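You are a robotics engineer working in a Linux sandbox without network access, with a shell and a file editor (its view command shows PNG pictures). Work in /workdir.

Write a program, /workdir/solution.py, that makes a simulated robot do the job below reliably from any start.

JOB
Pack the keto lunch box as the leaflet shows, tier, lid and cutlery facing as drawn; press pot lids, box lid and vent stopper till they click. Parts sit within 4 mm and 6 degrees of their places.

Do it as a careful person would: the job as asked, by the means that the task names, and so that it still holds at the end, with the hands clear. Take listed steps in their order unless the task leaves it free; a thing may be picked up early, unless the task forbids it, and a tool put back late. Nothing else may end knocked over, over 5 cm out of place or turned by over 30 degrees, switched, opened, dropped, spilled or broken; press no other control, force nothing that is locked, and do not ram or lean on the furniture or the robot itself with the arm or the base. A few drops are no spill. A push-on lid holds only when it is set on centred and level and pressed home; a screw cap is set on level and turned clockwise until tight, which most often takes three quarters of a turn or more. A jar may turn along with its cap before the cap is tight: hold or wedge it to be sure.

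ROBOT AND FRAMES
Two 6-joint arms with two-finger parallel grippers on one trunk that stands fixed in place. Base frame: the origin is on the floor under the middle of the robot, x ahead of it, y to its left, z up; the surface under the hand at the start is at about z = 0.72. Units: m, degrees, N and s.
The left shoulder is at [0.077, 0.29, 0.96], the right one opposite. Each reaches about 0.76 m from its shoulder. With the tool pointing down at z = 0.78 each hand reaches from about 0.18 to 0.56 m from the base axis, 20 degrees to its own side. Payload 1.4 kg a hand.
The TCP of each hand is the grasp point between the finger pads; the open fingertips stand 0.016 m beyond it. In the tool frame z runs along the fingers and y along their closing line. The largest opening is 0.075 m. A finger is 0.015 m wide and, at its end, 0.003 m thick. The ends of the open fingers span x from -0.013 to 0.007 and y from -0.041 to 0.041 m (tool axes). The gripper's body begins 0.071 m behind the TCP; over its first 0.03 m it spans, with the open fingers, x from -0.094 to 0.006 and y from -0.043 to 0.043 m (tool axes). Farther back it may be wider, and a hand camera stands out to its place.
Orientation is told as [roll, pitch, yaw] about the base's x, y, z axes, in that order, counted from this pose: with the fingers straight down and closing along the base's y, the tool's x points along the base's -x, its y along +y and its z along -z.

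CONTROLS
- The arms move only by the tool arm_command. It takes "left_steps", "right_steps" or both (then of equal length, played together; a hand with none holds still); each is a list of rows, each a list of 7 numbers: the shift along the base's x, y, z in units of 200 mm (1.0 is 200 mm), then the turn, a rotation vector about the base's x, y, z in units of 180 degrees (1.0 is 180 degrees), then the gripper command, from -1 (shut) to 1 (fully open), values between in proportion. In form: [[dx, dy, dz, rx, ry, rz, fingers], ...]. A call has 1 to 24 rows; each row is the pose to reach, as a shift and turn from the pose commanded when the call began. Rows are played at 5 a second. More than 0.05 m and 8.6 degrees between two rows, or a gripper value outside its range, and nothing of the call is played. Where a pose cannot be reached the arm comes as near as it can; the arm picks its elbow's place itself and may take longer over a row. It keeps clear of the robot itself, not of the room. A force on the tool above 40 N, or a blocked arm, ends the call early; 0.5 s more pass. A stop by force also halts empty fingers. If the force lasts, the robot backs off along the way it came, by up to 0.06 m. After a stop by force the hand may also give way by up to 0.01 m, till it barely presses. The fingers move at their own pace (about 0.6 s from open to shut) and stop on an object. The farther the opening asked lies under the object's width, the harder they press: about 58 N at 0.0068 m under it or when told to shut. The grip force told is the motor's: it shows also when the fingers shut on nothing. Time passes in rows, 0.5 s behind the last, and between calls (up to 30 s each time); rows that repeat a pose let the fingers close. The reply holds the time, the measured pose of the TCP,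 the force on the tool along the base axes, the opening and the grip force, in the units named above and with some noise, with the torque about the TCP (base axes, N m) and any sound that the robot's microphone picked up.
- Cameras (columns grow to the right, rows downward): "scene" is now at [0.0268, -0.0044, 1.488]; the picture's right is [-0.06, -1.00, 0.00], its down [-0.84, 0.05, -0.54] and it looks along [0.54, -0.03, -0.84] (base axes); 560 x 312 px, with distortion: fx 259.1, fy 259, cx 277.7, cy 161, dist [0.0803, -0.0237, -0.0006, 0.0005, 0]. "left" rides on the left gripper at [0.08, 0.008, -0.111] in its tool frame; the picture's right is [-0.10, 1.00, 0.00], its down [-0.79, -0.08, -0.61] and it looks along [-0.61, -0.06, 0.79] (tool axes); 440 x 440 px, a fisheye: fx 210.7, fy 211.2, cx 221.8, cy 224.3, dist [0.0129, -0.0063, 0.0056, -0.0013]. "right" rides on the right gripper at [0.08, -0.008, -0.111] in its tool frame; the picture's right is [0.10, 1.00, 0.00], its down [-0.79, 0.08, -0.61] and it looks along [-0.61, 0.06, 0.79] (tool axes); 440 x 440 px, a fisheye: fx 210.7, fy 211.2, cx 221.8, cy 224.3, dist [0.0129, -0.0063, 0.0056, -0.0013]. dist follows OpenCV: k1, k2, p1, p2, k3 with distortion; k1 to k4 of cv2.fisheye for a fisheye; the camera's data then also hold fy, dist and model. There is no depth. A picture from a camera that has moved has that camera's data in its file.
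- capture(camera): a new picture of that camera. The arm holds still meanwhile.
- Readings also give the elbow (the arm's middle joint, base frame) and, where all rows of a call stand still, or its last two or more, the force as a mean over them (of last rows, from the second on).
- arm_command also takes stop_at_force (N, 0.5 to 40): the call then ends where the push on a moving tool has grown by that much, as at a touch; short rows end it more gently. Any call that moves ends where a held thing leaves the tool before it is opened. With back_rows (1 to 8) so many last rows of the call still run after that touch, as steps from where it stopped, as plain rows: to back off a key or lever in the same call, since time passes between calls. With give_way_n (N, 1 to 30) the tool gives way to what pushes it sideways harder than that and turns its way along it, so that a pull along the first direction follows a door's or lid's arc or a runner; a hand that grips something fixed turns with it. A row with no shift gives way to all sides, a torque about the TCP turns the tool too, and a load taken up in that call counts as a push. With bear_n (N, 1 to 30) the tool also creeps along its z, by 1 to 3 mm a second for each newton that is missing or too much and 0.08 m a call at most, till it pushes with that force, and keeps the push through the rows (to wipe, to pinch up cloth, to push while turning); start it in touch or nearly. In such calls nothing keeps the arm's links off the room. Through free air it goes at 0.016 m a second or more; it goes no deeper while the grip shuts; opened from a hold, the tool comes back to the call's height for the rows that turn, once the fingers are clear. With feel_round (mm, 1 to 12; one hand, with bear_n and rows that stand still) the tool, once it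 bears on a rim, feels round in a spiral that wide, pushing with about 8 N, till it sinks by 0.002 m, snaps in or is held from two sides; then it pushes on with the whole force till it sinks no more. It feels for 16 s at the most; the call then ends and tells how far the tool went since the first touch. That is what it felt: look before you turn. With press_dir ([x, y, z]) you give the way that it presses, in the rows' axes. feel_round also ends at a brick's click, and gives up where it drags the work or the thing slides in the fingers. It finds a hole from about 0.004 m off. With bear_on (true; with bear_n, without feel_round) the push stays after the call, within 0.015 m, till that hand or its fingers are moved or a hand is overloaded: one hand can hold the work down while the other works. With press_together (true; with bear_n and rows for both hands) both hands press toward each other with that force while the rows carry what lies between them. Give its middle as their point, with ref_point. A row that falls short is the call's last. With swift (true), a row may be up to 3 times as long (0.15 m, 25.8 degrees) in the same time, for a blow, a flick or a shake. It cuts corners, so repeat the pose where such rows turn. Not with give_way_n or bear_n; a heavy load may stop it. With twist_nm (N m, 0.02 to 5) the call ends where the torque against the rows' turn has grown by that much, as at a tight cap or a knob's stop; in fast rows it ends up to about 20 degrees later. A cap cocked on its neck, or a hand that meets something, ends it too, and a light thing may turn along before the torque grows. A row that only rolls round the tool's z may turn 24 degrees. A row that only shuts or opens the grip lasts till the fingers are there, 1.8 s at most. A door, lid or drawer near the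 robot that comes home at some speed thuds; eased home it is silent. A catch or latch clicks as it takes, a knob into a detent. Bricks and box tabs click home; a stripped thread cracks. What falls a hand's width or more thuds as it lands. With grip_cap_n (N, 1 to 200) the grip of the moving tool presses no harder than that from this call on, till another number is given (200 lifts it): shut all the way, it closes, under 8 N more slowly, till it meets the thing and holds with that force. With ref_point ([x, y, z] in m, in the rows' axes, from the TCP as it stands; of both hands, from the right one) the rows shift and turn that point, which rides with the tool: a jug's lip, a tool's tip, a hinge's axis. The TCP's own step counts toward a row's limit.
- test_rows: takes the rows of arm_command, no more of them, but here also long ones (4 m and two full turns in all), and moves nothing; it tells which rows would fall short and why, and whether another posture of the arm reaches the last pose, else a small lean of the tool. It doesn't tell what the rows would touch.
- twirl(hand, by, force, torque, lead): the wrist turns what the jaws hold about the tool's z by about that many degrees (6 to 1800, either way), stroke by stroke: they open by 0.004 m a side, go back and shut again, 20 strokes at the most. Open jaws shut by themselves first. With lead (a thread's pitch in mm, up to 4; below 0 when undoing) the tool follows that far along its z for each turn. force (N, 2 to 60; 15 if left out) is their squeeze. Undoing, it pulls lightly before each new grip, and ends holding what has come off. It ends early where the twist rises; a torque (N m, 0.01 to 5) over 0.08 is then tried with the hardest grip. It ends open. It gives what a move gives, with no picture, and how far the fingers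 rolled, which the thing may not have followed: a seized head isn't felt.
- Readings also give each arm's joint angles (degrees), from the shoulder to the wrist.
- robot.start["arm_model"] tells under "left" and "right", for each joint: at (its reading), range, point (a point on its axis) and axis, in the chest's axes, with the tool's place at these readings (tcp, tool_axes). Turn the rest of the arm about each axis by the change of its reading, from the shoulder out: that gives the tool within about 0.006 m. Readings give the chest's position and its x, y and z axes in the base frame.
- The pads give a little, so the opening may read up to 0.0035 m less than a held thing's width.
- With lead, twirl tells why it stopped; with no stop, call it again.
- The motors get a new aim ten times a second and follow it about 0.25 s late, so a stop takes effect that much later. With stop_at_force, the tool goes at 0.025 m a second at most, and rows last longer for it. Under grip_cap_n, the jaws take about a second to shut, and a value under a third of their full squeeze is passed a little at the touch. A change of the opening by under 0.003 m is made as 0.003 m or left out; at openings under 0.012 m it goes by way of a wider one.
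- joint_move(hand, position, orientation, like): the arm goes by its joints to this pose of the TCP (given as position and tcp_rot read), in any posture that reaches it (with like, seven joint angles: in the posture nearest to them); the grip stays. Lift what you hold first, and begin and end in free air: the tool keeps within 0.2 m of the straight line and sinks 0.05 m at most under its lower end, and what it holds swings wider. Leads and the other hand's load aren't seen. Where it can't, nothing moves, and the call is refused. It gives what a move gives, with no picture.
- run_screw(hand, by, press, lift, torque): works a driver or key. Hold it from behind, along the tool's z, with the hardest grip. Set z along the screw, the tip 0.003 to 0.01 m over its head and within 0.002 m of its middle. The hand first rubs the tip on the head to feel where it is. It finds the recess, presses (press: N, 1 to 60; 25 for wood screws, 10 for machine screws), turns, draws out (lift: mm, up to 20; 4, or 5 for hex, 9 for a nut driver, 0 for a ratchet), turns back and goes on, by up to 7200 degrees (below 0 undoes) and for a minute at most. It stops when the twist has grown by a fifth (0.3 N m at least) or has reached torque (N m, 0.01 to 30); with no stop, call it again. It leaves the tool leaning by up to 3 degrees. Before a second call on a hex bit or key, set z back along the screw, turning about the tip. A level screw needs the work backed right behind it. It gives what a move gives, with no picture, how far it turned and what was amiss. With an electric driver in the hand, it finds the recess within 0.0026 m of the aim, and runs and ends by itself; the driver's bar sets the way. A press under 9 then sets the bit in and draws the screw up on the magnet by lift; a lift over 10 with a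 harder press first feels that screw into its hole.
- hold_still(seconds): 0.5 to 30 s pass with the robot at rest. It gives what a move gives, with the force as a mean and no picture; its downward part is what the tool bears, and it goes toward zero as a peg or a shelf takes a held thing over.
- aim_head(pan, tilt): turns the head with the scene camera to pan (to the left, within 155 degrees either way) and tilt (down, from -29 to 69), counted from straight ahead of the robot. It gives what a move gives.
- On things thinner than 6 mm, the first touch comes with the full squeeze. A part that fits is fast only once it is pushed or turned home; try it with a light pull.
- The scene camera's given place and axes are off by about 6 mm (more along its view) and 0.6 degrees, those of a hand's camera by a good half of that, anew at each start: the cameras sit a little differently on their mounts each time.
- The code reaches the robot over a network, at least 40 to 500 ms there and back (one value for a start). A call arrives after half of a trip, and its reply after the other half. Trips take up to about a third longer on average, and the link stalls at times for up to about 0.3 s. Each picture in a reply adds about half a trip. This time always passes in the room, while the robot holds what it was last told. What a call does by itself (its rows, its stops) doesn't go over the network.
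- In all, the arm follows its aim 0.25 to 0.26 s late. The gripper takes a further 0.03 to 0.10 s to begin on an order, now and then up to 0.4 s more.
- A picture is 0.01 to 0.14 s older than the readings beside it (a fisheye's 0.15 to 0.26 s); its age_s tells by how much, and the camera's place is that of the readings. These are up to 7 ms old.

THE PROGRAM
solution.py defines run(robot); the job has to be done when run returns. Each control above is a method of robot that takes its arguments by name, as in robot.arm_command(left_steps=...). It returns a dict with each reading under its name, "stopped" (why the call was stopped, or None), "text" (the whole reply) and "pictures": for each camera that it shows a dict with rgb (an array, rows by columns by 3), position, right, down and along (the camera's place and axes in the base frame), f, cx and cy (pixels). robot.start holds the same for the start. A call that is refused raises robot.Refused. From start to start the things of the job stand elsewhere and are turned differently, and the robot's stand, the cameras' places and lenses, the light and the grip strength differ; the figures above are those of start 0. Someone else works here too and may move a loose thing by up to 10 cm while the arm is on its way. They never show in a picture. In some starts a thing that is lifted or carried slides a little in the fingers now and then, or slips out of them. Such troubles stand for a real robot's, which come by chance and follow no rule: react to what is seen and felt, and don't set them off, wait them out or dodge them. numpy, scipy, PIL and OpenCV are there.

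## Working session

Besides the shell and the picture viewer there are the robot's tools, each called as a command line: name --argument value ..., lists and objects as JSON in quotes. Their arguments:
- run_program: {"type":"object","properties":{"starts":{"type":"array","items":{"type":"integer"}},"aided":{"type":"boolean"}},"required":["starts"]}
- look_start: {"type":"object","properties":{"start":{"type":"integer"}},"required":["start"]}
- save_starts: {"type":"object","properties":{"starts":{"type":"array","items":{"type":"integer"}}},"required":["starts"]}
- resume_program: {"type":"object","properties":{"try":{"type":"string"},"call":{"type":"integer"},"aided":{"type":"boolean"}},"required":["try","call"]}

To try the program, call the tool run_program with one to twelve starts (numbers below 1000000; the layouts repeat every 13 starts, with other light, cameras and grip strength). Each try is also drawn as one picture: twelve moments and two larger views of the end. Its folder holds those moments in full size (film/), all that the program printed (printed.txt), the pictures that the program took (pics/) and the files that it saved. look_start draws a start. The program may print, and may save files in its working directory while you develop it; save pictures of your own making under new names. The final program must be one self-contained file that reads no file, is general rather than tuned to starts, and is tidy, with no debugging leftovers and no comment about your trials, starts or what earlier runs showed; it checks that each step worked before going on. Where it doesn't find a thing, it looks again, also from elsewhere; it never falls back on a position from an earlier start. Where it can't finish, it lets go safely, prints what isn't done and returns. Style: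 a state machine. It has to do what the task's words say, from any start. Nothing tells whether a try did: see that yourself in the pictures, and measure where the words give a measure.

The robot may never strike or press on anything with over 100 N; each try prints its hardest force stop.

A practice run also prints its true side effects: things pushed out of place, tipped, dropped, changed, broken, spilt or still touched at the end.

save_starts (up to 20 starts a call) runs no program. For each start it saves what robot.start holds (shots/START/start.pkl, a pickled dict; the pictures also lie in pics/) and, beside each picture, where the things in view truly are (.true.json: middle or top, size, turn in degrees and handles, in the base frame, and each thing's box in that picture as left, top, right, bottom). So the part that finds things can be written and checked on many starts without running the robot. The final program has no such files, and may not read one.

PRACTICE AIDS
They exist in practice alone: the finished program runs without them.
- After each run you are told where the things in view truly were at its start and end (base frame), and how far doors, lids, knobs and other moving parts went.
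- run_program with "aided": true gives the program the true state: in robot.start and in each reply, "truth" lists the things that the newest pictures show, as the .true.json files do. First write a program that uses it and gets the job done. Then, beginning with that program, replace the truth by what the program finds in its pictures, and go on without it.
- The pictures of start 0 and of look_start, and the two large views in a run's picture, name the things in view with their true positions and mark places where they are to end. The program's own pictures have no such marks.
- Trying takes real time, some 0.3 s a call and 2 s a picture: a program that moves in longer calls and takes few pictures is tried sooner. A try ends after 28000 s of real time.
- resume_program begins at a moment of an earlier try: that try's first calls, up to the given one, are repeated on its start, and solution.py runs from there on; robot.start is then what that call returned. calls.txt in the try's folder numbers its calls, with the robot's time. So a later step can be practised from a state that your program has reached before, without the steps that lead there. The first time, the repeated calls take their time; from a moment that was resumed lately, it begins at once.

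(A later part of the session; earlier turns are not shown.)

```bash
cd /workdir && wc -l src/*.py && ls dev
```

```text
   97 src/10_geom.py
  195 src/20_shape.py
   77 src/30_parts.py
  144 src/40_picture.py
  199 src/50_belief.py
  261 src/60_arm.py
   58 src/65_steps.py
  165 src/70_eyes.py
  448 src/80_job.py
 1644 total
D1.pkl
D2.pkl
ba.py
ba2.pkl
ba3.py
build.sh
ck.py
cmp.py
crop.py
ex_dither.py
ex_geo.py
ex_press.py
ex_probe.py
ex_side.py
fit1.py
gal.py
hand.py
hook.py
leaf.npy
lg.sh
lib.py
mk.py
mkparts.py
mkviews.py
mock.py
mv.py
old
opt.py
ov.py
parts_t.txt
plans.py
probe.pkl
raw.py
reg.py
reg2.py
reg3.py
rel.py
sm.py
t1.py
t10.py
t11.py
t12.py
t13.py
t14.py
t15.py
t16.py
t17.py
t2.py
t20.py
t21.py
t22.py
t23.py
t24.py
t3.py
t30.py
t31.py
t32.py
t33.py
t4.py
t5.py
t6.py
t7.py
t8.py
t9.py
views.pkl
zoom.py
zz.py
```

```bash
cd /workdir && cat src/10_geom.py src/20_shape.py src/30_parts.py
```

```text
"""Packs the keto lunch box.

Every part is a model whose edges are fitted to the pictures. One Kalman filter holds the parts' poses and the
errors of the arms and cameras. A state machine takes the parts in the leaflet's order, and checks each step.
"""
import re
from types import SimpleNamespace

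import cv2
import numpy as np
from scipy.linalg import block_diag
from scipy.spatial import ConvexHull
from scipy.spatial.transform import Rotation

MM = 0.001
DEG = np.pi / 180
X, Y, Z = np.eye(3)
TABLE = 0.72


# ---------------------------------------------------------------- poses

def rot(vector):
    """Rotation matrix of a rotation vector."""
    return cv2.Rodrigues(np.asarray(vector, float))[0]


def rotvec(matrix):
    return Rotation.from_matrix(matrix[:3, :3]).as_rotvec()


def pose(position=(0, 0, 0), rotation=None, yaw=0.0):
    T = np.eye(4)
    T[:3, :3] = rot(Z * yaw * DEG) if rotation is None else rotation
    T[:3, 3] = position
    return T


def inv(T):
    return pose(-T[:3, :3].T @ T[:3, 3], T[:3, :3].T)


def apply(T, points):
    return np.asarray(points, float) @ T[:3, :3].T + T[:3, 3]


def twist(d):
    """The pose of a small shift d[:3] and turn d[3:]."""
    return pose(d[:3], rot(d[3:]))


def untwist(T):
    return np.r_[T[:3, 3], rotvec(T)]


def adjoint(T):
    R = T[:3, :3]
    return np.block([[R, np.cross(T[:3, 3], R.T).T], [0 * R, R]])


def shifted(T, shift):
    return pose(T[:3, 3] + shift, T[:3, :3])


def yaw_of(T):
    return np.arctan2(T[1, 0], T[0, 0]) / DEG


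def tilt_of(T):
    return np.arccos(np.clip(T[2, 2], -1, 1)) / DEG


def wrap(angle, period=360):
    return (angle + period / 2) % period - period / 2


def norm(v):
    return np.linalg.norm(v, axis=-1)


def unit(v):
    return v / (norm(v)[..., None] + 1e-12)


def dot(a, b):
    return (a * b).sum(-1)


def tool(yaw, lean=0.0, roll=0.0):
    """Tool axes with the fingers down, their tips leaning by `lean` toward the heading `yaw`."""
    turn = Rotation.from_euler("xyz", [roll, -lean, yaw], degrees=True).as_matrix()
    return turn @ np.diag([-1.0, 1.0, -1.0])


def spread(flat, height=0.0, tilt=0.0, yaw=0.0):
    """Standard deviations of a pose, from millimetres and degrees."""
    return np.array([flat * MM, flat * MM, height * MM, tilt * DEG, tilt * DEG, yaw * DEG])
# ---------------------------------------------------------------- shapes

COLOURS = dict(  # hue, saturation and its spread, brightness beside that of the table
    teal=(179, 0.60, 0.13, 0.60), yellow=(53, 0.66, 0.12, 1.25), lime=(73, 0.57, 0.10, 0.90),
    orange=(26, 0.66, 0.08, 1.25), red=(0, 0.74, 0.08, 1.00), blue=(205, 0.54, 0.10, 1.20),
    egg=(28, 0.47, 0.05, 0.95), wood=(37, 0.34, 0.05, 0.95), white=(32, 0.11, 0.06, 1.10),
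    grey=(0, 0.00, 0.06, 0.52), black=(0, 0.00, 0.06, 0.30), purple=(295, 0.45, 0.13, 0.48),
    pink=(349, 0.50, 0.09, 0.75), ochre=(47, 0.62, 0.14, 0.62))
COLOURS = {name: np.array([np.cos(hue * DEG), np.sin(hue * DEG), saturation, width, np.log(180 * brightness)])
           for name, (hue, saturation, width, brightness) in COLOURS.items()}


def tones(rgb, colour):
    """By how many spreads pixels differ from a colour in saturation, hue and brightness."""
    (r, g, b), (cos, sin, saturation, width, usual) = np.moveaxis(rgb, -1, 0), np.moveaxis(colour, -1, 0)
    top = rgb.max(-1) + 8
    u, v = (r - (g + b) / 2) / top, 0.866 * (g - b) / top
    return np.stack([(u * cos + v * sin - saturation) / width, (v * cos - u * sin) / 0.06,
                     (np.log(top) - usual) / 0.3], -1)


class Shape:
    """A thing's edges, for fitting it to pictures, and its convex solids. It is built in millimetres."""

    def __init__(self, colour, step=5, period=180):
        self.colour = self.paint = COLOURS[colour]
        self.step, self.period = step, period  # the period is the turn after which it looks the same; 0 if round
        self.edges = np.zeros((0, 20))  # point, tangent, the two faces' normals, radius, inner, wall, colour
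        self.rounds = np.zeros((0, 4))  # radius, height and normal of a turned surface
        self.solids = []
        self.corners = np.zeros((0, 3))

    def painted(self, colour):
        self.paint = COLOURS[colour]
        return self

    def add(self, points, tangent, first, second, radius=0.0, inner=False):
        """Adds edge points. One at the foot of a wall gets the number of the point over it: in poor light only one
        of the two shows."""
        count, E = len(points), self.edges
        wall = np.arange(len(E), len(E) + count)
        if np.all(first == -Z) and not inner:
            tops = np.flatnonzero(E[:, 8] == 1)
            turned = norm((second + 0 * points)[:, None] - E[tops, 9:12])
            wall = tops[(norm(points[:, None, :2] * MM - E[tops, :2]) + 0.02 * turned).argmin(1)]
        columns = points * MM, tangent, first, second, [radius * MM, inner], wall[:, None], self.paint
        self.edges = np.vstack([E, np.hstack([v + np.zeros((count, 1)) for v in columns])])
        return self

    def steps(self, length):
        count = max(1, int(round(length / self.step)))
        return (np.arange(count) + 0.5) / count

    def line(self, a, b, first, second, **kind):
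        a, b = np.array(a, float), np.array(b, float)
        return self.add(a + self.steps(norm(b - a))[:, None] * (b - a), unit(b - a), first, second, **kind)

    def solid(self, points):
        points = np.asarray(points, float) * MM
        planes = np.unique(ConvexHull(points).equations.round(6), axis=0)
        middle = (points.min(0) + points.max(0)) / 2
        self.solids.append((planes, middle, norm(points - middle).max()))
        self.corners = np.vstack([self.corners, points])
        self.low, self.high = self.corners.min(0), self.corners.max(0)
        self.middle, self.reach = (self.low + self.high) / 2, norm(self.high - self.low) / 2
        self.small = self.reach < 0.07
        return self

    def outline(self, sx, sy, corner):
        """Points and outward normals round a rectangle with rounded corners."""
        points, normals = [], []
        for k in range(4):
            out, along = rot(Z * k * np.pi / 2).T[:2]
            a, b = ((sx, sy) if k % 2 == 0 else (sy, sx)) / np.array(2.0) - corner
            for t in self.steps(2 * b) if b > 0.5 else ():
                points.append(out * (a + corner) + along * b * (2 * t - 1))
                normals.append(out)
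            for t in self.steps(corner * np.pi / 2) * np.pi / 2 if corner > 1 else ():
                normals.append(out * np.cos(t) + along * np.sin(t))
                points.append(out * a + along * b + corner * normals[-1])
        return np.array(points), np.array(normals)

    def loop(self, sx, sy, corner, z, at=(0, 0), up=1, out=1, radius=0.0, slope=0.0, **kind):
        """The edge between a level face (looking up or down) and a wall (looking out or in)."""
        points, normals = self.outline(sx, sy, corner)
        wall = unit(out * normals + slope * Z)
        points = points + [*at, z] - radius * (wall + up * Z)
        return self.add(points, np.cross(Z, normals), up * Z, wall, radius, **kind)

    def ring(self, r, z, **kind):
        return self.loop(2 * r, 2 * r, r, z, **kind)

    def posts(self, sx, sy, corner, z0, z1, at=(0, 0), **kind):
        for i in (-1, 1):
            for j in (-1, 1):
                foot = at[0] + i * (sx / 2 - corner), at[1] + j * (sy / 2 - corner)
                self.line([*foot, z0], [*foot, z1], i * X, j * Y, radius=corner, **kind)
        return self

    def slab(self, sx, sy, z0, z1, at=(0, 0), corner=0.0, bevel=0.0):
        cut, edge = 0.6 * corner, 0.6 * bevel * (bevel > 1.5)
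        return self.solid([(at[0] + i * (sx / 2 - a - inset), at[1] + j * (sy / 2 - b - inset), z)
                           for i in (-1, 1) for j in (-1, 1) for a, b in ((0, cut), (cut, 0))
                           for inset, z in ((edge, z0), (0, z0 + edge), (0, z1 - edge), (edge, z1))])

    def block(self, sx, sy, z0, z1, at=(0, 0), corner=0.0, bevel=0.0, foot=True, inner=False):
        self.loop(sx, sy, corner, z1, at, radius=bevel, inner=inner)
        if foot:
            self.loop(sx, sy, corner, z0, at, up=-1, radius=bevel, inner=inner)
        if not inner:
            self.posts(sx, sy, corner, z0 + bevel, z1 - bevel, at)
        return self.slab(sx, sy, z0, z1, at, corner, bevel)

    def collar(self, bore, r, z0, z1, at, **kind):
        for out, size in (-1, bore), (1, r):
            self.ring(size, z1, at=at, out=out, **kind).ring(size, z0, at=at, out=out, up=-1, **kind)
        return self

    def plate(self, half, z0, z1):
        """A flat piece whose outline is the given line and its mirror image."""
        for side in (-1, 1):
            for (x0, y0), (x1, y1) in zip(half, half[1:]):
                wall = unit(np.array([y0 - y1, side * (x1 - x0), 0]))
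                for z, up in (z1, Z), (z0, -Z):
                    self.line([x0, side * y0, z], [x1, side * y1, z], up, wall)
        return self.solid([(x, side * y, z) for x, y in half for side in (-1, 1) for z in (z0, z1)])

    def tub(self, sx, sy, corner, wall, z0, floor, z1, bevel):
        self.loop(sx, sy, corner, z1, radius=bevel).loop(sx, sy, corner, z0, up=-1, radius=bevel)
        self.posts(sx, sy, corner, z0, z1)
        for side in (-1, 1):
            self.slab(wall, sy - corner, z0, z1, (side * (sx - wall) / 2, 0))
            self.slab(sx - corner, wall, z0, z1, (0, side * (sy - wall) / 2))
        return self.slab(sx, sy, z0, floor, corner=corner)

    def turned(self, profile, hull):
        """A surface of revolution through the (radius, height) pairs, from the foot up, and a solid likewise."""
        profile = np.array(profile, float)
        for a, b in zip(profile, profile[1:]):
            normal = unit(np.array([b[1] - a[1], a[0] - b[0]]))
            rows = [np.r_[(a + t * (b - a)) * MM, normal] for t in self.steps(norm(b - a))]
            self.rounds = np.vstack([self.rounds, rows])
        angles = np.arange(12) * np.pi / 6
        return self.solid([(r * np.cos(t), r * np.sin(t), z) for r, z in hull for t in angles])

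    def cone(self, r0, r1, z0, z1, bevel=0.0):
        slope, edge = (r0 - r1) / (z1 - z0), 0.6 * bevel * (bevel > 1.5)
        self.ring(r1, z1, slope=slope, radius=bevel).ring(r0, z0, up=-1, slope=slope, radius=bevel)
        hull = (r0 - edge, z0), (r0, z0 + edge), (r1, z1 - edge), (r1 - edge, z1)
        return self.turned([(r0, z0 + bevel), (r1, z1 - bevel)], hull)

    def contour(self, eye):
        """Points and tangents of all edges, the way out of the thing at each (or to the lit side, at an inner
        edge), its colour, its wall's number, whether it is an inner edge, whether it is on the outline, and whether it
        shows from `eye`."""
        E = self.edges
        point, tangent, first, second, radius = E[:, :3], E[:, 3:6], E[:, 6:9], E[:, 9:12], E[:, 12:13]
        view = eye - point
        view -= dot(view, tangent)[:, None] * tangent
        faces = np.c_[dot(view, first), dot(view, second)] > radius
        rim, inner = faces[:, 0] != faces[:, 1], E[:, 13] > 0
        across = np.cross(tangent, unit(view))
        across *= np.sign(dot(across, np.where((rim | inner)[:, None], first + second, second)))[:, None]
        out = np.where(rim[:, None], across + view * radius / dot(view, view)[:, None], 0.3 * first + second)
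        across *= np.where(inner & (first[:, 2] * dot(across, second) > 0), -1, 1)[:, None]
        found = [(point + radius * unit(out), tangent, across, E[:, 15:], E[:, 14].astype(int), inner, rim & ~inner,
                  rim | (faces.all(1) & (inner | (first[:, 2] == 1))))]
        r, z, nr, nz = self.rounds.T
        cosine = (nr * r + nz * (z - eye[2])) / (nr * np.hypot(*eye[:2]) + 1e-12)
        for side in (-1, 1) if len(r) else ():
            angle = np.arctan2(eye[1], eye[0]) + side * np.arccos(np.clip(cosine, -1, 1))
            c, s = np.cos(angle), np.sin(angle)
            point, normal = np.c_[r * c, r * s, z], np.c_[nr * c, nr * s, nz]
            found.append((point, unit(np.cross(normal, eye - point)), normal, np.tile(self.colour, (len(r), 1)),
                          len(E) + 2 * np.arange(len(r)) + (side > 0), r < 0, r > 0, abs(cosine) < 1))
        return [np.concatenate(column) for column in zip(*found)]

    def hides(self, eye, points, margin=0.0):
        """Which of the points lie behind this shape, grown by `margin`."""
        hidden = np.zeros(len(points), bool)
        rays = points - eye
        lengths = dot(rays, rays)
        for planes, middle, reach in self.solids:
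            nearest = np.clip(rays @ (middle - eye) / lengths, 0, 1)[:, None] * rays + eye - middle
            near = np.flatnonzero((dot(nearest, nearest) < (reach + max(0, 2 * margin)) ** 2) & ~hidden)
            if len(near):
                rate = rays[near] @ planes[:, :3].T
                when = (margin - planes[:, 3] - planes[:, :3] @ eye) / np.where(abs(rate) < 1e-12, 1e-12, rate)
                enter = np.where(rate <= -1e-12, when, 0).max(1)
                hidden[near] = enter < np.where(rate > -1e-12, when, 1).min(1).clip(max=1)
        return hidden

    def gap(self, points):
        """How far the nearest of the points stays off this shape, or a little less."""
        return min((points @ planes[:, :3].T + planes[:, 3]).max(1).min() for planes, _, _ in self.solids)
# ---------------------------------------------------------------- the parts

def finger_shape(side):
    shape = Shape("black", 3)
    inner = np.array([(4.9, -1, 13.3), (-7.4, -1.1, 8.4), (-37.6, 0.9, -22.6), (-50, 2, -35)]) * [1, side, 1]
    outer = np.array([(7.3, 1.6, 14), (6.8, 6.7, -12.6), (7.1, 14.6, -32.6), (7.2, 21.3, -48.6)]) * [1, side, 1]
    for i in range(3):
        shape.line(inner[i], inner[i + 1], -side * Y, unit(Z - X))
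        shape.line(outer[i], outer[i + 1], X, unit(side * Y + 0.4 * Z))
    shape.line(inner[0], outer[0], X, Z)
    knuckle = [(-27, 0, -12.6), (-27, side * 4, -12.6), (7, 0, -12.6), outer[1]]
    shape.solid([inner[0], inner[1], outer[0]] + knuckle)
    return shape.solid(knuckle + [outer[3]] + [(x, side * y, -70) for x in (7, -80) for y in (2, 23)])


def box_shape():
    shape = Shape("teal", period=360).tub(245.5, 155.5, 10.5, 3, 0, 4, 71.6, 0.9)
    shape.loop(239.4, 150, 7.3, 71.6, out=-1, inner=True)
    for side in (-1, 1):
        shape.collar(20.5, 24.5, 4, 9, (-80.2, 35.6 * side), inner=True)
    shape.painted("white")
    for side in (-1, 1):
        shape.line([-31, -78, 35.1 + 10.5 * side], [31, -78, 35.1 + 10.5 * side], -Y, Y + 1e-3 * side * Z)
    return shape


def tier_shape():
    shape = Shape("white", period=360).tub(246, 156, 10.7, 3, 5.6, 8.7, 48, 0.9)
    for x, colour in (-78, "purple"), (0, "pink"), (78, "yellow"):
        shape.painted(colour).collar(20, 24.8, 8.7, 12.5, (x, 0))
    return shape


def lid_shape():
    shape = Shape("teal", period=360).block(246, 155.8, 6, 8.6, corner=11, bevel=0.7)
    shape.block(58.6, 12, 8.6, 27.4, inner=True).collar(6.6, 10.7, 8.6, 15.1, (96, 0), inner=True)
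    shape.slab(20, 20, 8.6, 15.1, (96, 0), 10)
    for y in (-46, 46):
        for side in (-1, 1):
            shape.block(2.3, 13.2, 8.6, 20, (69 * side, y), inner=True)
            for x in (-52, 8):
                shape.block(5.3, 2.8, 8.6, 22, (x, y + 8.3 * side), inner=True)
    return shape


def cradle_shape():
    shape = Shape("yellow", 4).block(66, 136, 0, 12, bevel=0.5).block(39, 5, 12, 48, bevel=0.5, foot=False)
    return shape.ring(16.4, 12, at=(0, -36), out=-1).ring(16.4, 12, at=(0, 36), out=-1)


def egg_shape():
    t = np.linspace(0.25, np.pi, 30)
    profile = np.c_[21.5 * np.sin(t), 24.4 - np.cos(t) * np.where(t < np.pi / 2, 23.6, 31.2)]
    return Shape("egg", 3, 0).turned(profile, [*profile[::5], profile[-1]])


def cutlery_shape(colour, head, z0, z1):
    return Shape(colour, 3, 360).plate([(-64.4, 0), (-64.4, 5.2), (21, 5.2)], 1, 7.4).plate(head, z0, z1)


def cup_shape(colour):
    return Shape(colour, 3, 0).cone(18, 26, 0, 28, 0.9)


BOWL = np.linspace(0.4, np.pi, 16)
SHAPES = {
    "box": box_shape(), "lid": lid_shape(), "tier": tier_shape(), "cradle": cradle_shape(),
    "ice pack": Shape("blue", 4).block(50, 135, 0, 18, corner=6, bevel=5),
    "divider": Shape("lime", 4).block(148, 3, 0, 54, bevel=1.4).block(34, 3, 54, 60, bevel=1.4, foot=False),
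    "fork": cutlery_shape("lime", [(19, 5), (32, 12.2), (65, 10.8)], 4.5, 4.5 + 0.5),
    "spoon": cutlery_shape("orange", np.c_[42.7 - 22.4 * np.cos(BOWL), 14.5 * np.sin(BOWL)], 6.6, 6.6 + 0.5),
    "pot": Shape("white", 3, 0).cone(19.9, 22, 0, 40, 0.2),
    "pot lid": Shape("orange", 3, 0).cone(24.6, 24.6, 0, 10, 0.5),
    "egg": egg_shape(),
    "cheese": Shape("red", 3, 0).cone(22, 22, 0, 18.2, 3.6),
    "olive cup": cup_shape("pink"), "almond cup": cup_shape("purple"), "blueberry cup": cup_shape("ochre"),
    "stopper": Shape("yellow", 2, 0).cone(10.7, 10.7, 6.8, 17.2, 0.8).slab(10, 10, 0, 6.8, corner=5)}
```

```bash
cd /workdir && cat src/40_picture.py src/50_belief.py
```

```text
# ---------------------------------------------------------------- pictures

class Picture:
    def __init__(self, data, light=1.0):
        self.fisheye = data["model"] == "fisheye"
        self.focal = np.array([data["f"], data["fy"]], float)
        self.centre = np.array([data["cx"], data["cy"]], float)
        self.dist = np.array(data["dist"], float)
        u, _, v = np.linalg.svd(np.array([data["right"], data["down"], data["along"]]).T)
        self.camera = pose(data["position"], u @ v)
        self.rgb = np.asarray(data["rgb"], np.float32) / np.float32(light)

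    def project(self, points):
        """Pixels of points given in the camera's frame."""
        k = self.dist
        if self.fisheye:
            r = np.hypot(points[..., 0], points[..., 1])[..., None] + 1e-12
            t = np.arctan2(r, points[..., 2:]).clip(max=1.4)
            flat = points[..., :2] / r * t * (1 + t**2 * (k[0] + t**2 * (k[1] + t**2 * (k[2] + t**2 * k[3]))))
        else:
            flat = (points[..., :2] / points[..., 2:].clip(min=1e-3)).clip(-1.6, 1.6)
            r2 = dot(flat, flat)[..., None]
            flat = (flat * (1 + r2 * (k[0] + r2 * (k[1] + r2 * k[4])) + 2 * (flat @ k[[3, 2]])[..., None])
                    + r2 * k[[3, 2]])
        return flat * self.focal + self.centre

    def slopes(self, points):
        pixels = self.project(points)
        return pixels, np.stack([self.project(points + 1e-5 * axis) - pixels for axis in (X, Y, Z)], -1) * 1e5

    def shows(self, pixels):
        """Whether pixels lie in the picture and, in a hand's picture, off the gripper's body."""
        inside = ((pixels > 3) & (pixels < np.array(self.rgb.shape[1::-1]) - 4)).all(-1)
        if self.fisheye:
            inside &= (norm(pixels - 220) < 222) & (pixels[..., 1] < 400)
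            inside &= (pixels[..., 1] < 280) | (abs(pixels[..., 0] - 222) > 130)
        return inside

    def sample(self, pixels):
        pixels = pixels.astype(np.float32)
        return cv2.remap(self.rgb, pixels[..., 0], pixels[..., 1], cv2.INTER_CUBIC,
                         borderMode=cv2.BORDER_REPLICATE).clip(0)

    def table_light(self):
        """How bright the table is, beside its usual brightness."""
        points = apply(inv(self.camera), np.mgrid[0.25:0.7:60j, -0.6:0.55:150j, TABLE:TABLE:1j].reshape(3, -1).T)
        pixels = self.project(points)
        rgb = self.sample(pixels[None, self.shows(pixels) & (points[:, 2] > 0)])
        return np.percentile(rgb.max(-1)[norm(tones(rgb, COLOURS["wood"])[..., :2]) < 2.5], 70) / 185

    def edges_near(self, rim, shaded, reach):
        """The five offsets along each of a rim's normals that look most like the edge of a thing of that colour,
        with scores. In the hand's shade any edge counts a little."""
        offsets = np.arange(-reach - 3, reach + 3.1, 0.5)
        lines = rim.pixel[:, None] + offsets[:, None] * rim.normal[:, None]
        aside = (rim.normal[:, ::-1] * [1, -1])[:, None]
        rgb = (self.sample(lines - 1.2 * aside) + self.sample(lines) + self.sample(lines + 1.2 * aside)) / 3
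        step = norm(rgb[:, 7:-5] + rgb[:, 8:-4] - rgb[:, 5:-7] - rgb[:, 4:-8]) / 3
        bright = rgb.sum(-1) + 3
        contrast = step / (0.02 * bright[:, 6:-6] + 4)
        unlike = norm(tones(rgb, rim.colour[:, None]))
        within, beyond = unlike[:, 2:-10], unlike[:, 10:-2]
        own = 1 / (1 + (within / 3) ** 4)
        lit = bright[:, 8:-4] > bright[:, 4:-8]
        gate = np.where(rim.inner[:, None], 0.5 * lit * own / (1 + (beyond / 3) ** 4),
                        own * (0.1 + np.clip((beyond - within) / 1.5, -0.1, 0.9)))
        gate = np.maximum(gate, 0.25 * (shaded & ~rim.inner)[:, None])
        a, b, c = step[:, :-2], step[:, 1:-1], step[:, 2:]
        score = ((b >= a) & (b > c)) * (gate * contrast**2 / (0.25 + contrast**2))[:, 1:-1]
        bleed = 0.5 * (bright[:, 3:-11] - bright[:, 11:-3]) / (bright[:, 3:-11] + bright[:, 11:-3])
        bleed -= 0.13 * ~rim.inner[:, None]
        place = offsets[7:-7] + 0.25 * ((c - a) / (2 * b - a - c + 1e-6)).clip(-1, 1) - bleed
        best = np.argsort(-score, axis=1)[:, :5]
        return np.take_along_axis(place, best, 1), np.take_along_axis(score, best, 1)

    def outlines(self, shapes, placings, wanted):
        """The unhidden edge points of the wanted shapes, which stand at the given poses in the camera's frame,
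        and how each moves in the picture as its shape moves."""
        rows = []
        for i in wanted:
            T = placings[i]
            point, tangent, out, colour, wall, inner, outline, shows = shapes[i].contour(inv(T)[:3, 3])
            seen = apply(T, point)
            keep = np.flatnonzero(shows & self.shows(self.project(seen)) & (seen[:, 2] > 0.02))
            pixels, slopes = self.slopes(seen[keep])
            slopes = slopes @ T[:3, :3]
            normal = unit(np.einsum("nij,nj->ni", slopes, tangent[keep])[:, ::-1] * [1, -1])
            gain = np.einsum("ni,nij->nj", normal, slopes)
            side = np.where(dot(gain, out[keep]) < 0, -1, 1)[:, None]
            probe = seen[keep] - 2 * MM * unit(seen[keep]) + 0.7 * MM * out[keep] @ T[:3, :3].T
            rows.append((np.full(len(keep), i), 10000 * i + wall[keep], probe, pixels, normal * side, colour[keep],
                         inner[keep], outline[keep], side * np.c_[gain, np.cross(point[keep], gain)]))
        columns = [np.concatenate(column) for column in zip(*rows)]
        free = np.ones(len(columns[0]), bool)
        for i, (shape, T) in enumerate(zip(shapes, placings)):
            margin = np.where(i in wanted, -0.3 * MM, 2 * MM)
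            free[free] = ~shape.hides(inv(T)[:3, 3], apply(inv(T), columns[2][free]), margin)
        names = "owner", "wall", "point", "pixel", "normal", "colour", "inner", "outline", "gain"
        return SimpleNamespace(**{name: column[free] for name, column in zip(names, columns)})

    def search(self, eye, shape, floor, area):
        """Scores and poses, best first, at which an upright shape's outline parts its colour from other colours."""
        step = np.clip(shape.reach / 12, 2.5 * MM, 10 * MM)
        spots = np.mgrid[area[0]:area[1]:step, area[2]:area[3]:step].reshape(2, -1).T
        spots = np.c_[spots, np.full(len(spots), floor)]
        seen = apply(inv(eye), spots + shape.middle[2] * Z)
        pixels = self.project(seen)
        keep = self.shows(pixels) & (seen[:, 2] > 0.05) & (norm(seen) < (0.4 if shape.small else 2))
        if not keep.any():
            return []
        spots, pixels, seen = spots[keep], pixels[keep], seen[keep]
        tone = tones(cv2.GaussianBlur(self.rgb, (3, 3), 0.5), shape.colour).astype(np.float32)
        width = np.median(shape.high - shape.low) * self.focal[0] / np.median(norm(seen))
        cover = cv2.blur((norm(tone) < 3.5).astype(np.float32), (int(width) + 2,) * 2)
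        keep = cover[tuple(pixels[:, ::-1].astype(int).T)] > 0.1 + 3 * shape.reach
        spots, pixels = spots[keep], pixels[keep]
        tiles = np.floor(spots[:, :2] / 0.08) @ [1000, 1]
        turns = max(1, int(shape.period * DEG * shape.reach / (2 * step)))
        best, yaws = np.zeros(len(spots)), np.zeros(len(spots))
        for tile in np.unique(tiles):
            members = np.flatnonzero(tiles == tile)
            for yaw in np.arange(turns) * shape.period / turns:
                T = inv(eye) @ pose(spots[members].mean(0), yaw=yaw)
                rim = self.outlines([shape], [T], [0])
                keep = rim.outline & (rim.colour == shape.colour).all(1)
                keep &= ~shape.hides(inv(T)[:3, 3], apply(inv(T), 3 * rim.point), -0.3 * MM)
                keep = np.flatnonzero(keep)[::max(1, keep.sum() // 40)]
                if len(keep) < 8:
                    continue
                inset = max(1.4, 0.7 * step * self.focal[0] / norm(T[:3, 3])) * rim.normal[keep]
                at = pixels[members, None] + rim.pixel[keep] - self.project(apply(T, shape.middle[2] * Z))
                inside, outside = (cv2.remap(tone, (at + k * inset).astype(np.float32), None, cv2.INTER_LINEAR)
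                                   for k in (-1, 1.3))
                own = np.median(inside, 1)[:, None]
                parted = np.clip((norm(outside - own) - norm(inside - own)) / 2, -0.3, 1) * (norm(inside) < 4.5)
                score = parted.mean(1) / (1 + (norm(own[:, 0]) / 5) ** 2)
                yaws[members[score > best[members]]] = yaw
                best[members] = np.maximum(best[members], score)
        found = []
        while len(found) < 8 and len(best) and best.max() > 0.2:
            i = best.argmax()
            found.append((best[i], pose(spots[i], yaw=yaws[i])))
            best[norm(spots - spots[i]) < 0.03] = 0
        return found
# ---------------------------------------------------------------- belief

PINCH = np.array([2, 0, 10]) * MM  # the point between the fingertips, in the tool's frame
COMPASS = np.array([np.cos(np.arange(8) * np.pi / 8), np.sin(np.arange(8) * np.pi / 8)])


class Frame:
    """An uncertain pose that rides on another frame, or on the room."""

    def __init__(self, belief, parent, local, sigmas):
        self.belief, self.parent, self.local = belief, parent, local
        self.index = slice(len(belief.cov), len(belief.cov) + len(sigmas))
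        belief.cov = block_diag(belief.cov, np.diag(np.square(sigmas)))
        belief.frames.append(self)

    @property
    def pose(self):
        return self.parent.pose @ self.local if self.parent else self.local

    @property
    def position(self):
        return self.pose[:3, 3]

    def rides(self, other):
        return self is other or (self.parent is not None and self.parent.rides(other))

    def jacobian(self):
        J = self.parent.jacobian() if self.parent else np.zeros((6, len(self.belief.cov)))
        J[:, self.index] = adjoint(self.pose)
        return J

    def jacobian_from(self, other):
        return adjoint(inv(self.pose)) @ (self.jacobian() - (other.jacobian() if other else 0))

    def doubt(self, other=None):
        """Standard deviations of this pose as seen from another frame."""
        J = self.jacobian_from(other)
        return np.sqrt(dot(J @ self.belief.cov, J).clip(0))

    def correct(self, step):
        self.local = self.local @ twist(step)

    def loosen(self, variance):
        self.belief.cov[self.index, self.index] += variance

    def forget(self, keep=0.0):
        self.belief.cov[self.index] *= keep
        self.belief.cov[:, self.index] *= keep

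    def put(self, parent, local, sigmas):
        self.parent, self.local = parent, local
        self.forget()
        self.loosen(np.diag(np.square(sigmas)))

    def assume(self, local, sigmas, about=np.eye(4)):
        """Takes in that the frame's pose on its parent is about this one; the sigmas count at the pose `about`."""
        back, weight = adjoint(inv(about)), np.diag(np.square(1 / sigmas))
        miss = back @ untwist(inv(self.local) @ local)
        self.belief.update(back @ self.jacobian_from(self.parent), weight, weight @ miss)

    def hang(self, parent, turn=np.eye(4)):
        """Lets the frame ride on another from now on, with its own axes turned so."""
        change = np.eye(len(self.belief.cov))
        change[self.index] = adjoint(inv(turn)) @ self.jacobian_from(parent)
        self.belief.cov = change @ self.belief.cov @ change.T
        self.parent, self.local = parent, (inv(parent.pose) @ self.pose if parent else self.pose) @ turn


class Thing(Frame):
    def __init__(self, belief, name, shape):
        super().__init__(belief, None, np.eye(4), np.zeros(6))
        self.name, self.shape = name, shape
        self.known, self.held, self.strikes = False, False, 0
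        self.shown = 0  # its outline's points in the last picture
        self.match = 0.0  # the share of them that fitted, on its worst sides
        self.support = 0.0  # how many of all its edge points fitted
        self.freedom = self.loose()  # how it may move by itself

    @property
    def seen(self):
        return self.shown >= 10 and self.match > 0.35

    def variance(self, flat, height=0.0, tilt=0.0, yaw=0.0):
        """The variance of a move about the thing's middle, given in millimetres and degrees."""
        turns = np.array([1, 1, self.shape.period > 0]) * min(1, 0.08 / self.shape.reach)
        root = adjoint(pose(self.shape.middle)) * spread(flat, height, tilt, yaw) * np.r_[1, 1, 1, turns]
        return root @ root.T

    def loose(self):
        """The variance of a move on a level top, or in a rack."""
        return self.variance(4, 0.3, 0.2, 3) + np.diag(np.r_[0, 0, 0, 3 * DEG * (self.name == "divider"), 0, 0] ** 2)

    def lift(self, place):
        """How high the highest point of the thing's foot stands over a place."""
        foot = self.shape.corners * [1, 1, 0]
        return (apply(self.pose, foot)[:, 2] - apply(place, foot)[:, 2]).max()

    def levelled(self, point):
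        """The thing's pose, set upright about one of its points."""
        return pose(apply(self.pose, point), yaw=yaw_of(self.pose)) @ pose(-point)

    def settle(self, height):
        """Takes in that the thing, once let go, has most likely come to rest level at that height."""
        level = pose([*apply(self.local, self.shape.middle[2] / 2 * Z)[:2], height], yaw=yaw_of(self.local))
        drop = untwist(inv(level) @ self.local)
        self.local = level
        self.loosen(self.variance(0.8, 0.5, 0.7, 0.7) + np.outer(drop, drop) / 4)
        self.freedom = self.variance(3, 2.5, 4, 3)

    def clamp(self, arm, grasp):
        """Takes in that the fingers have centred the thing, which can now slip only along their pads."""
        across = grasp[:3, 1]
        pinch = pose(apply(grasp, PINCH), np.array([np.cross(across, Z), across, Z]).T)
        free, keyed = 1e3, self.shape.period > 0
        self.hang(arm)
        self.loosen(self.variance(2 if keyed else 0.7, 0.2, 0.5, 2))
        root = adjoint(pinch) * [0, 3 * MM, 0, 4 * DEG * keyed, 0, 4 * DEG * keyed]
        self.loosen(root @ root.T)
        self.assume(inv(grasp), np.array([free, 0.4 * MM, free, 0.6 * DEG, free, 0.4 * DEG if keyed else free]), pinch)
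        root = adjoint(pinch) * [3 * MM, 0.3 * MM, 3 * MM, 0.4 * DEG, 4 * DEG, 0.4 * DEG]
        self.held, self.freedom = True, root @ root.T

    def unclamp(self, base):
        self.hang(base)
        self.held, self.freedom = False, self.loose()


class Belief:
    """One Gaussian over the errors of all frames."""

    def __init__(self):
        self.frames, self.cov = [], np.zeros((0, 0))

    def gain(self, slopes, weight):
        shared = self.cov @ slopes.T
        return shared @ np.linalg.inv(np.eye(len(weight)) + weight @ slopes @ shared)

    def update(self, slopes, weight, pull):
        """Takes in a measurement of `slopes @ errors`, given in information form."""
        gain = self.gain(slopes, weight)
        for frame in self.frames:
            frame.correct(gain[frame.index] @ pull)
        self.cov = self.cov - gain @ weight @ (slopes @ self.cov)
        self.cov = (self.cov + self.cov.T) / 2

    def fit(self, picture, camera, things, blockers):
        """Fits the things to the picture's edges, from coarse to fine. Gives what the edges tell about their poses
        in the camera's frame, the edges' mean log likelihood, and how unlikely those poses were."""
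        shapes = [thing.shape for thing in things + blockers]
        believed = [inv(camera.pose) @ thing.pose for thing in things + blockers]
        slopes = np.vstack([thing.jacobian_from(camera) for thing in things])
        blur = np.concatenate([spread(1.5, 2.5, 1, 1) * (0.05 + norm(T[:3, 3])) for T in believed[:len(things)]])
        prior = slopes @ self.cov @ slopes.T + np.diag(blur**2)
        change = np.zeros((len(things), 6))
        for thing in things:
            thing.shown, thing.match, thing.support = 0, 0.0, 0.0
        for widths in ((1.4, 1.0, 0.7, 0.5), (0.4, 0.28, 0.2), (0.1, 0.05, 0.0)):
            placings = [T @ twist(d) for T, d in zip(believed, change)] + believed[len(things):]
            rim = picture.outlines(shapes, placings, range(len(things)))
            if len(rim.owner) < 10:
                return None
            gain = np.zeros((len(rim.owner), len(things), 6))
            gain[np.arange(len(gain)), rim.owner] = rim.gain
            gain = gain.reshape(len(gain), -1)
            doubt = np.sqrt(dot(gain @ prior, gain))
            reach = int(np.clip(2.5 * widths[0] * np.percentile(doubt, 98) + 3, 4, 30))
            places, scores = picture.edges_near(rim, np.array([thing.held for thing in things])[rim.owner], reach)
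            places = places + (gain @ change.ravel())[:, None]
            wall = np.unique(rim.wall, return_inverse=True)[1]
            for width in np.repeat(widths, 2):
                sigma = np.hypot(width * doubt, 0.9)
                bell = np.exp(-0.5 * ((places - (gain @ change.ravel())[:, None]) / sigma[:, None]) ** 2)
                near = scores * bell
                total = np.bincount(wall, near.sum(1))
                share = near.sum(1) / (total[wall] + 0.08)
                weighted = gain.T * (0.6 * share / sigma**2)
                weight, pull = weighted @ gain, weighted @ (dot(near, places) / (near.sum(1) + 1e-9))
                change = np.linalg.solve(np.eye(len(pull)) + prior @ weight, prior @ pull).reshape(-1, 6)
        for i, thing in enumerate(things):
            own = (rim.owner == i) & rim.outline
            thing.shown, thing.support = own.sum(), share[rim.owner == i].sum()
            fitted, facing = (total / (total + 0.08))[wall[own]], (rim.normal[own] @ COMPASS) ** 4
            thing.match = ((fitted @ facing + 2 * fitted.sum() / max(1, own.sum())) / (facing.sum(0) + 2)).min()
        trusted = np.repeat([thing.seen for thing in things], 6)
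        weight = weight * np.outer(trusted, trusted)
        soften = np.linalg.inv(np.eye(len(weight)) + weight * blur**2)
        best = np.zeros(len(total))
        np.maximum.at(best, wall, (bell * scores / (scores + 0.08)).max(1))
        likeness = np.log(0.1 + best).mean()
        surprise = (change.ravel() @ np.linalg.solve(prior, change.ravel())
                    + np.linalg.slogdet(np.eye(len(weight)) + prior @ soften @ weight)[1]) / 2
        return SimpleNamespace(slopes=slopes, weight=soften @ weight, pull=soften @ (pull * trusted), count=len(best),
                               likeness=likeness, surprise=surprise, rim=rim, share=share, change=change.ravel())

    def observe(self, picture, camera, things, blockers):
        """Corrects all frames by the things that fit the picture."""
        fit = things and self.fit(picture, camera, things, blockers)
        if fit:
            self.update(fit.slopes, fit.weight, fit.pull)
```

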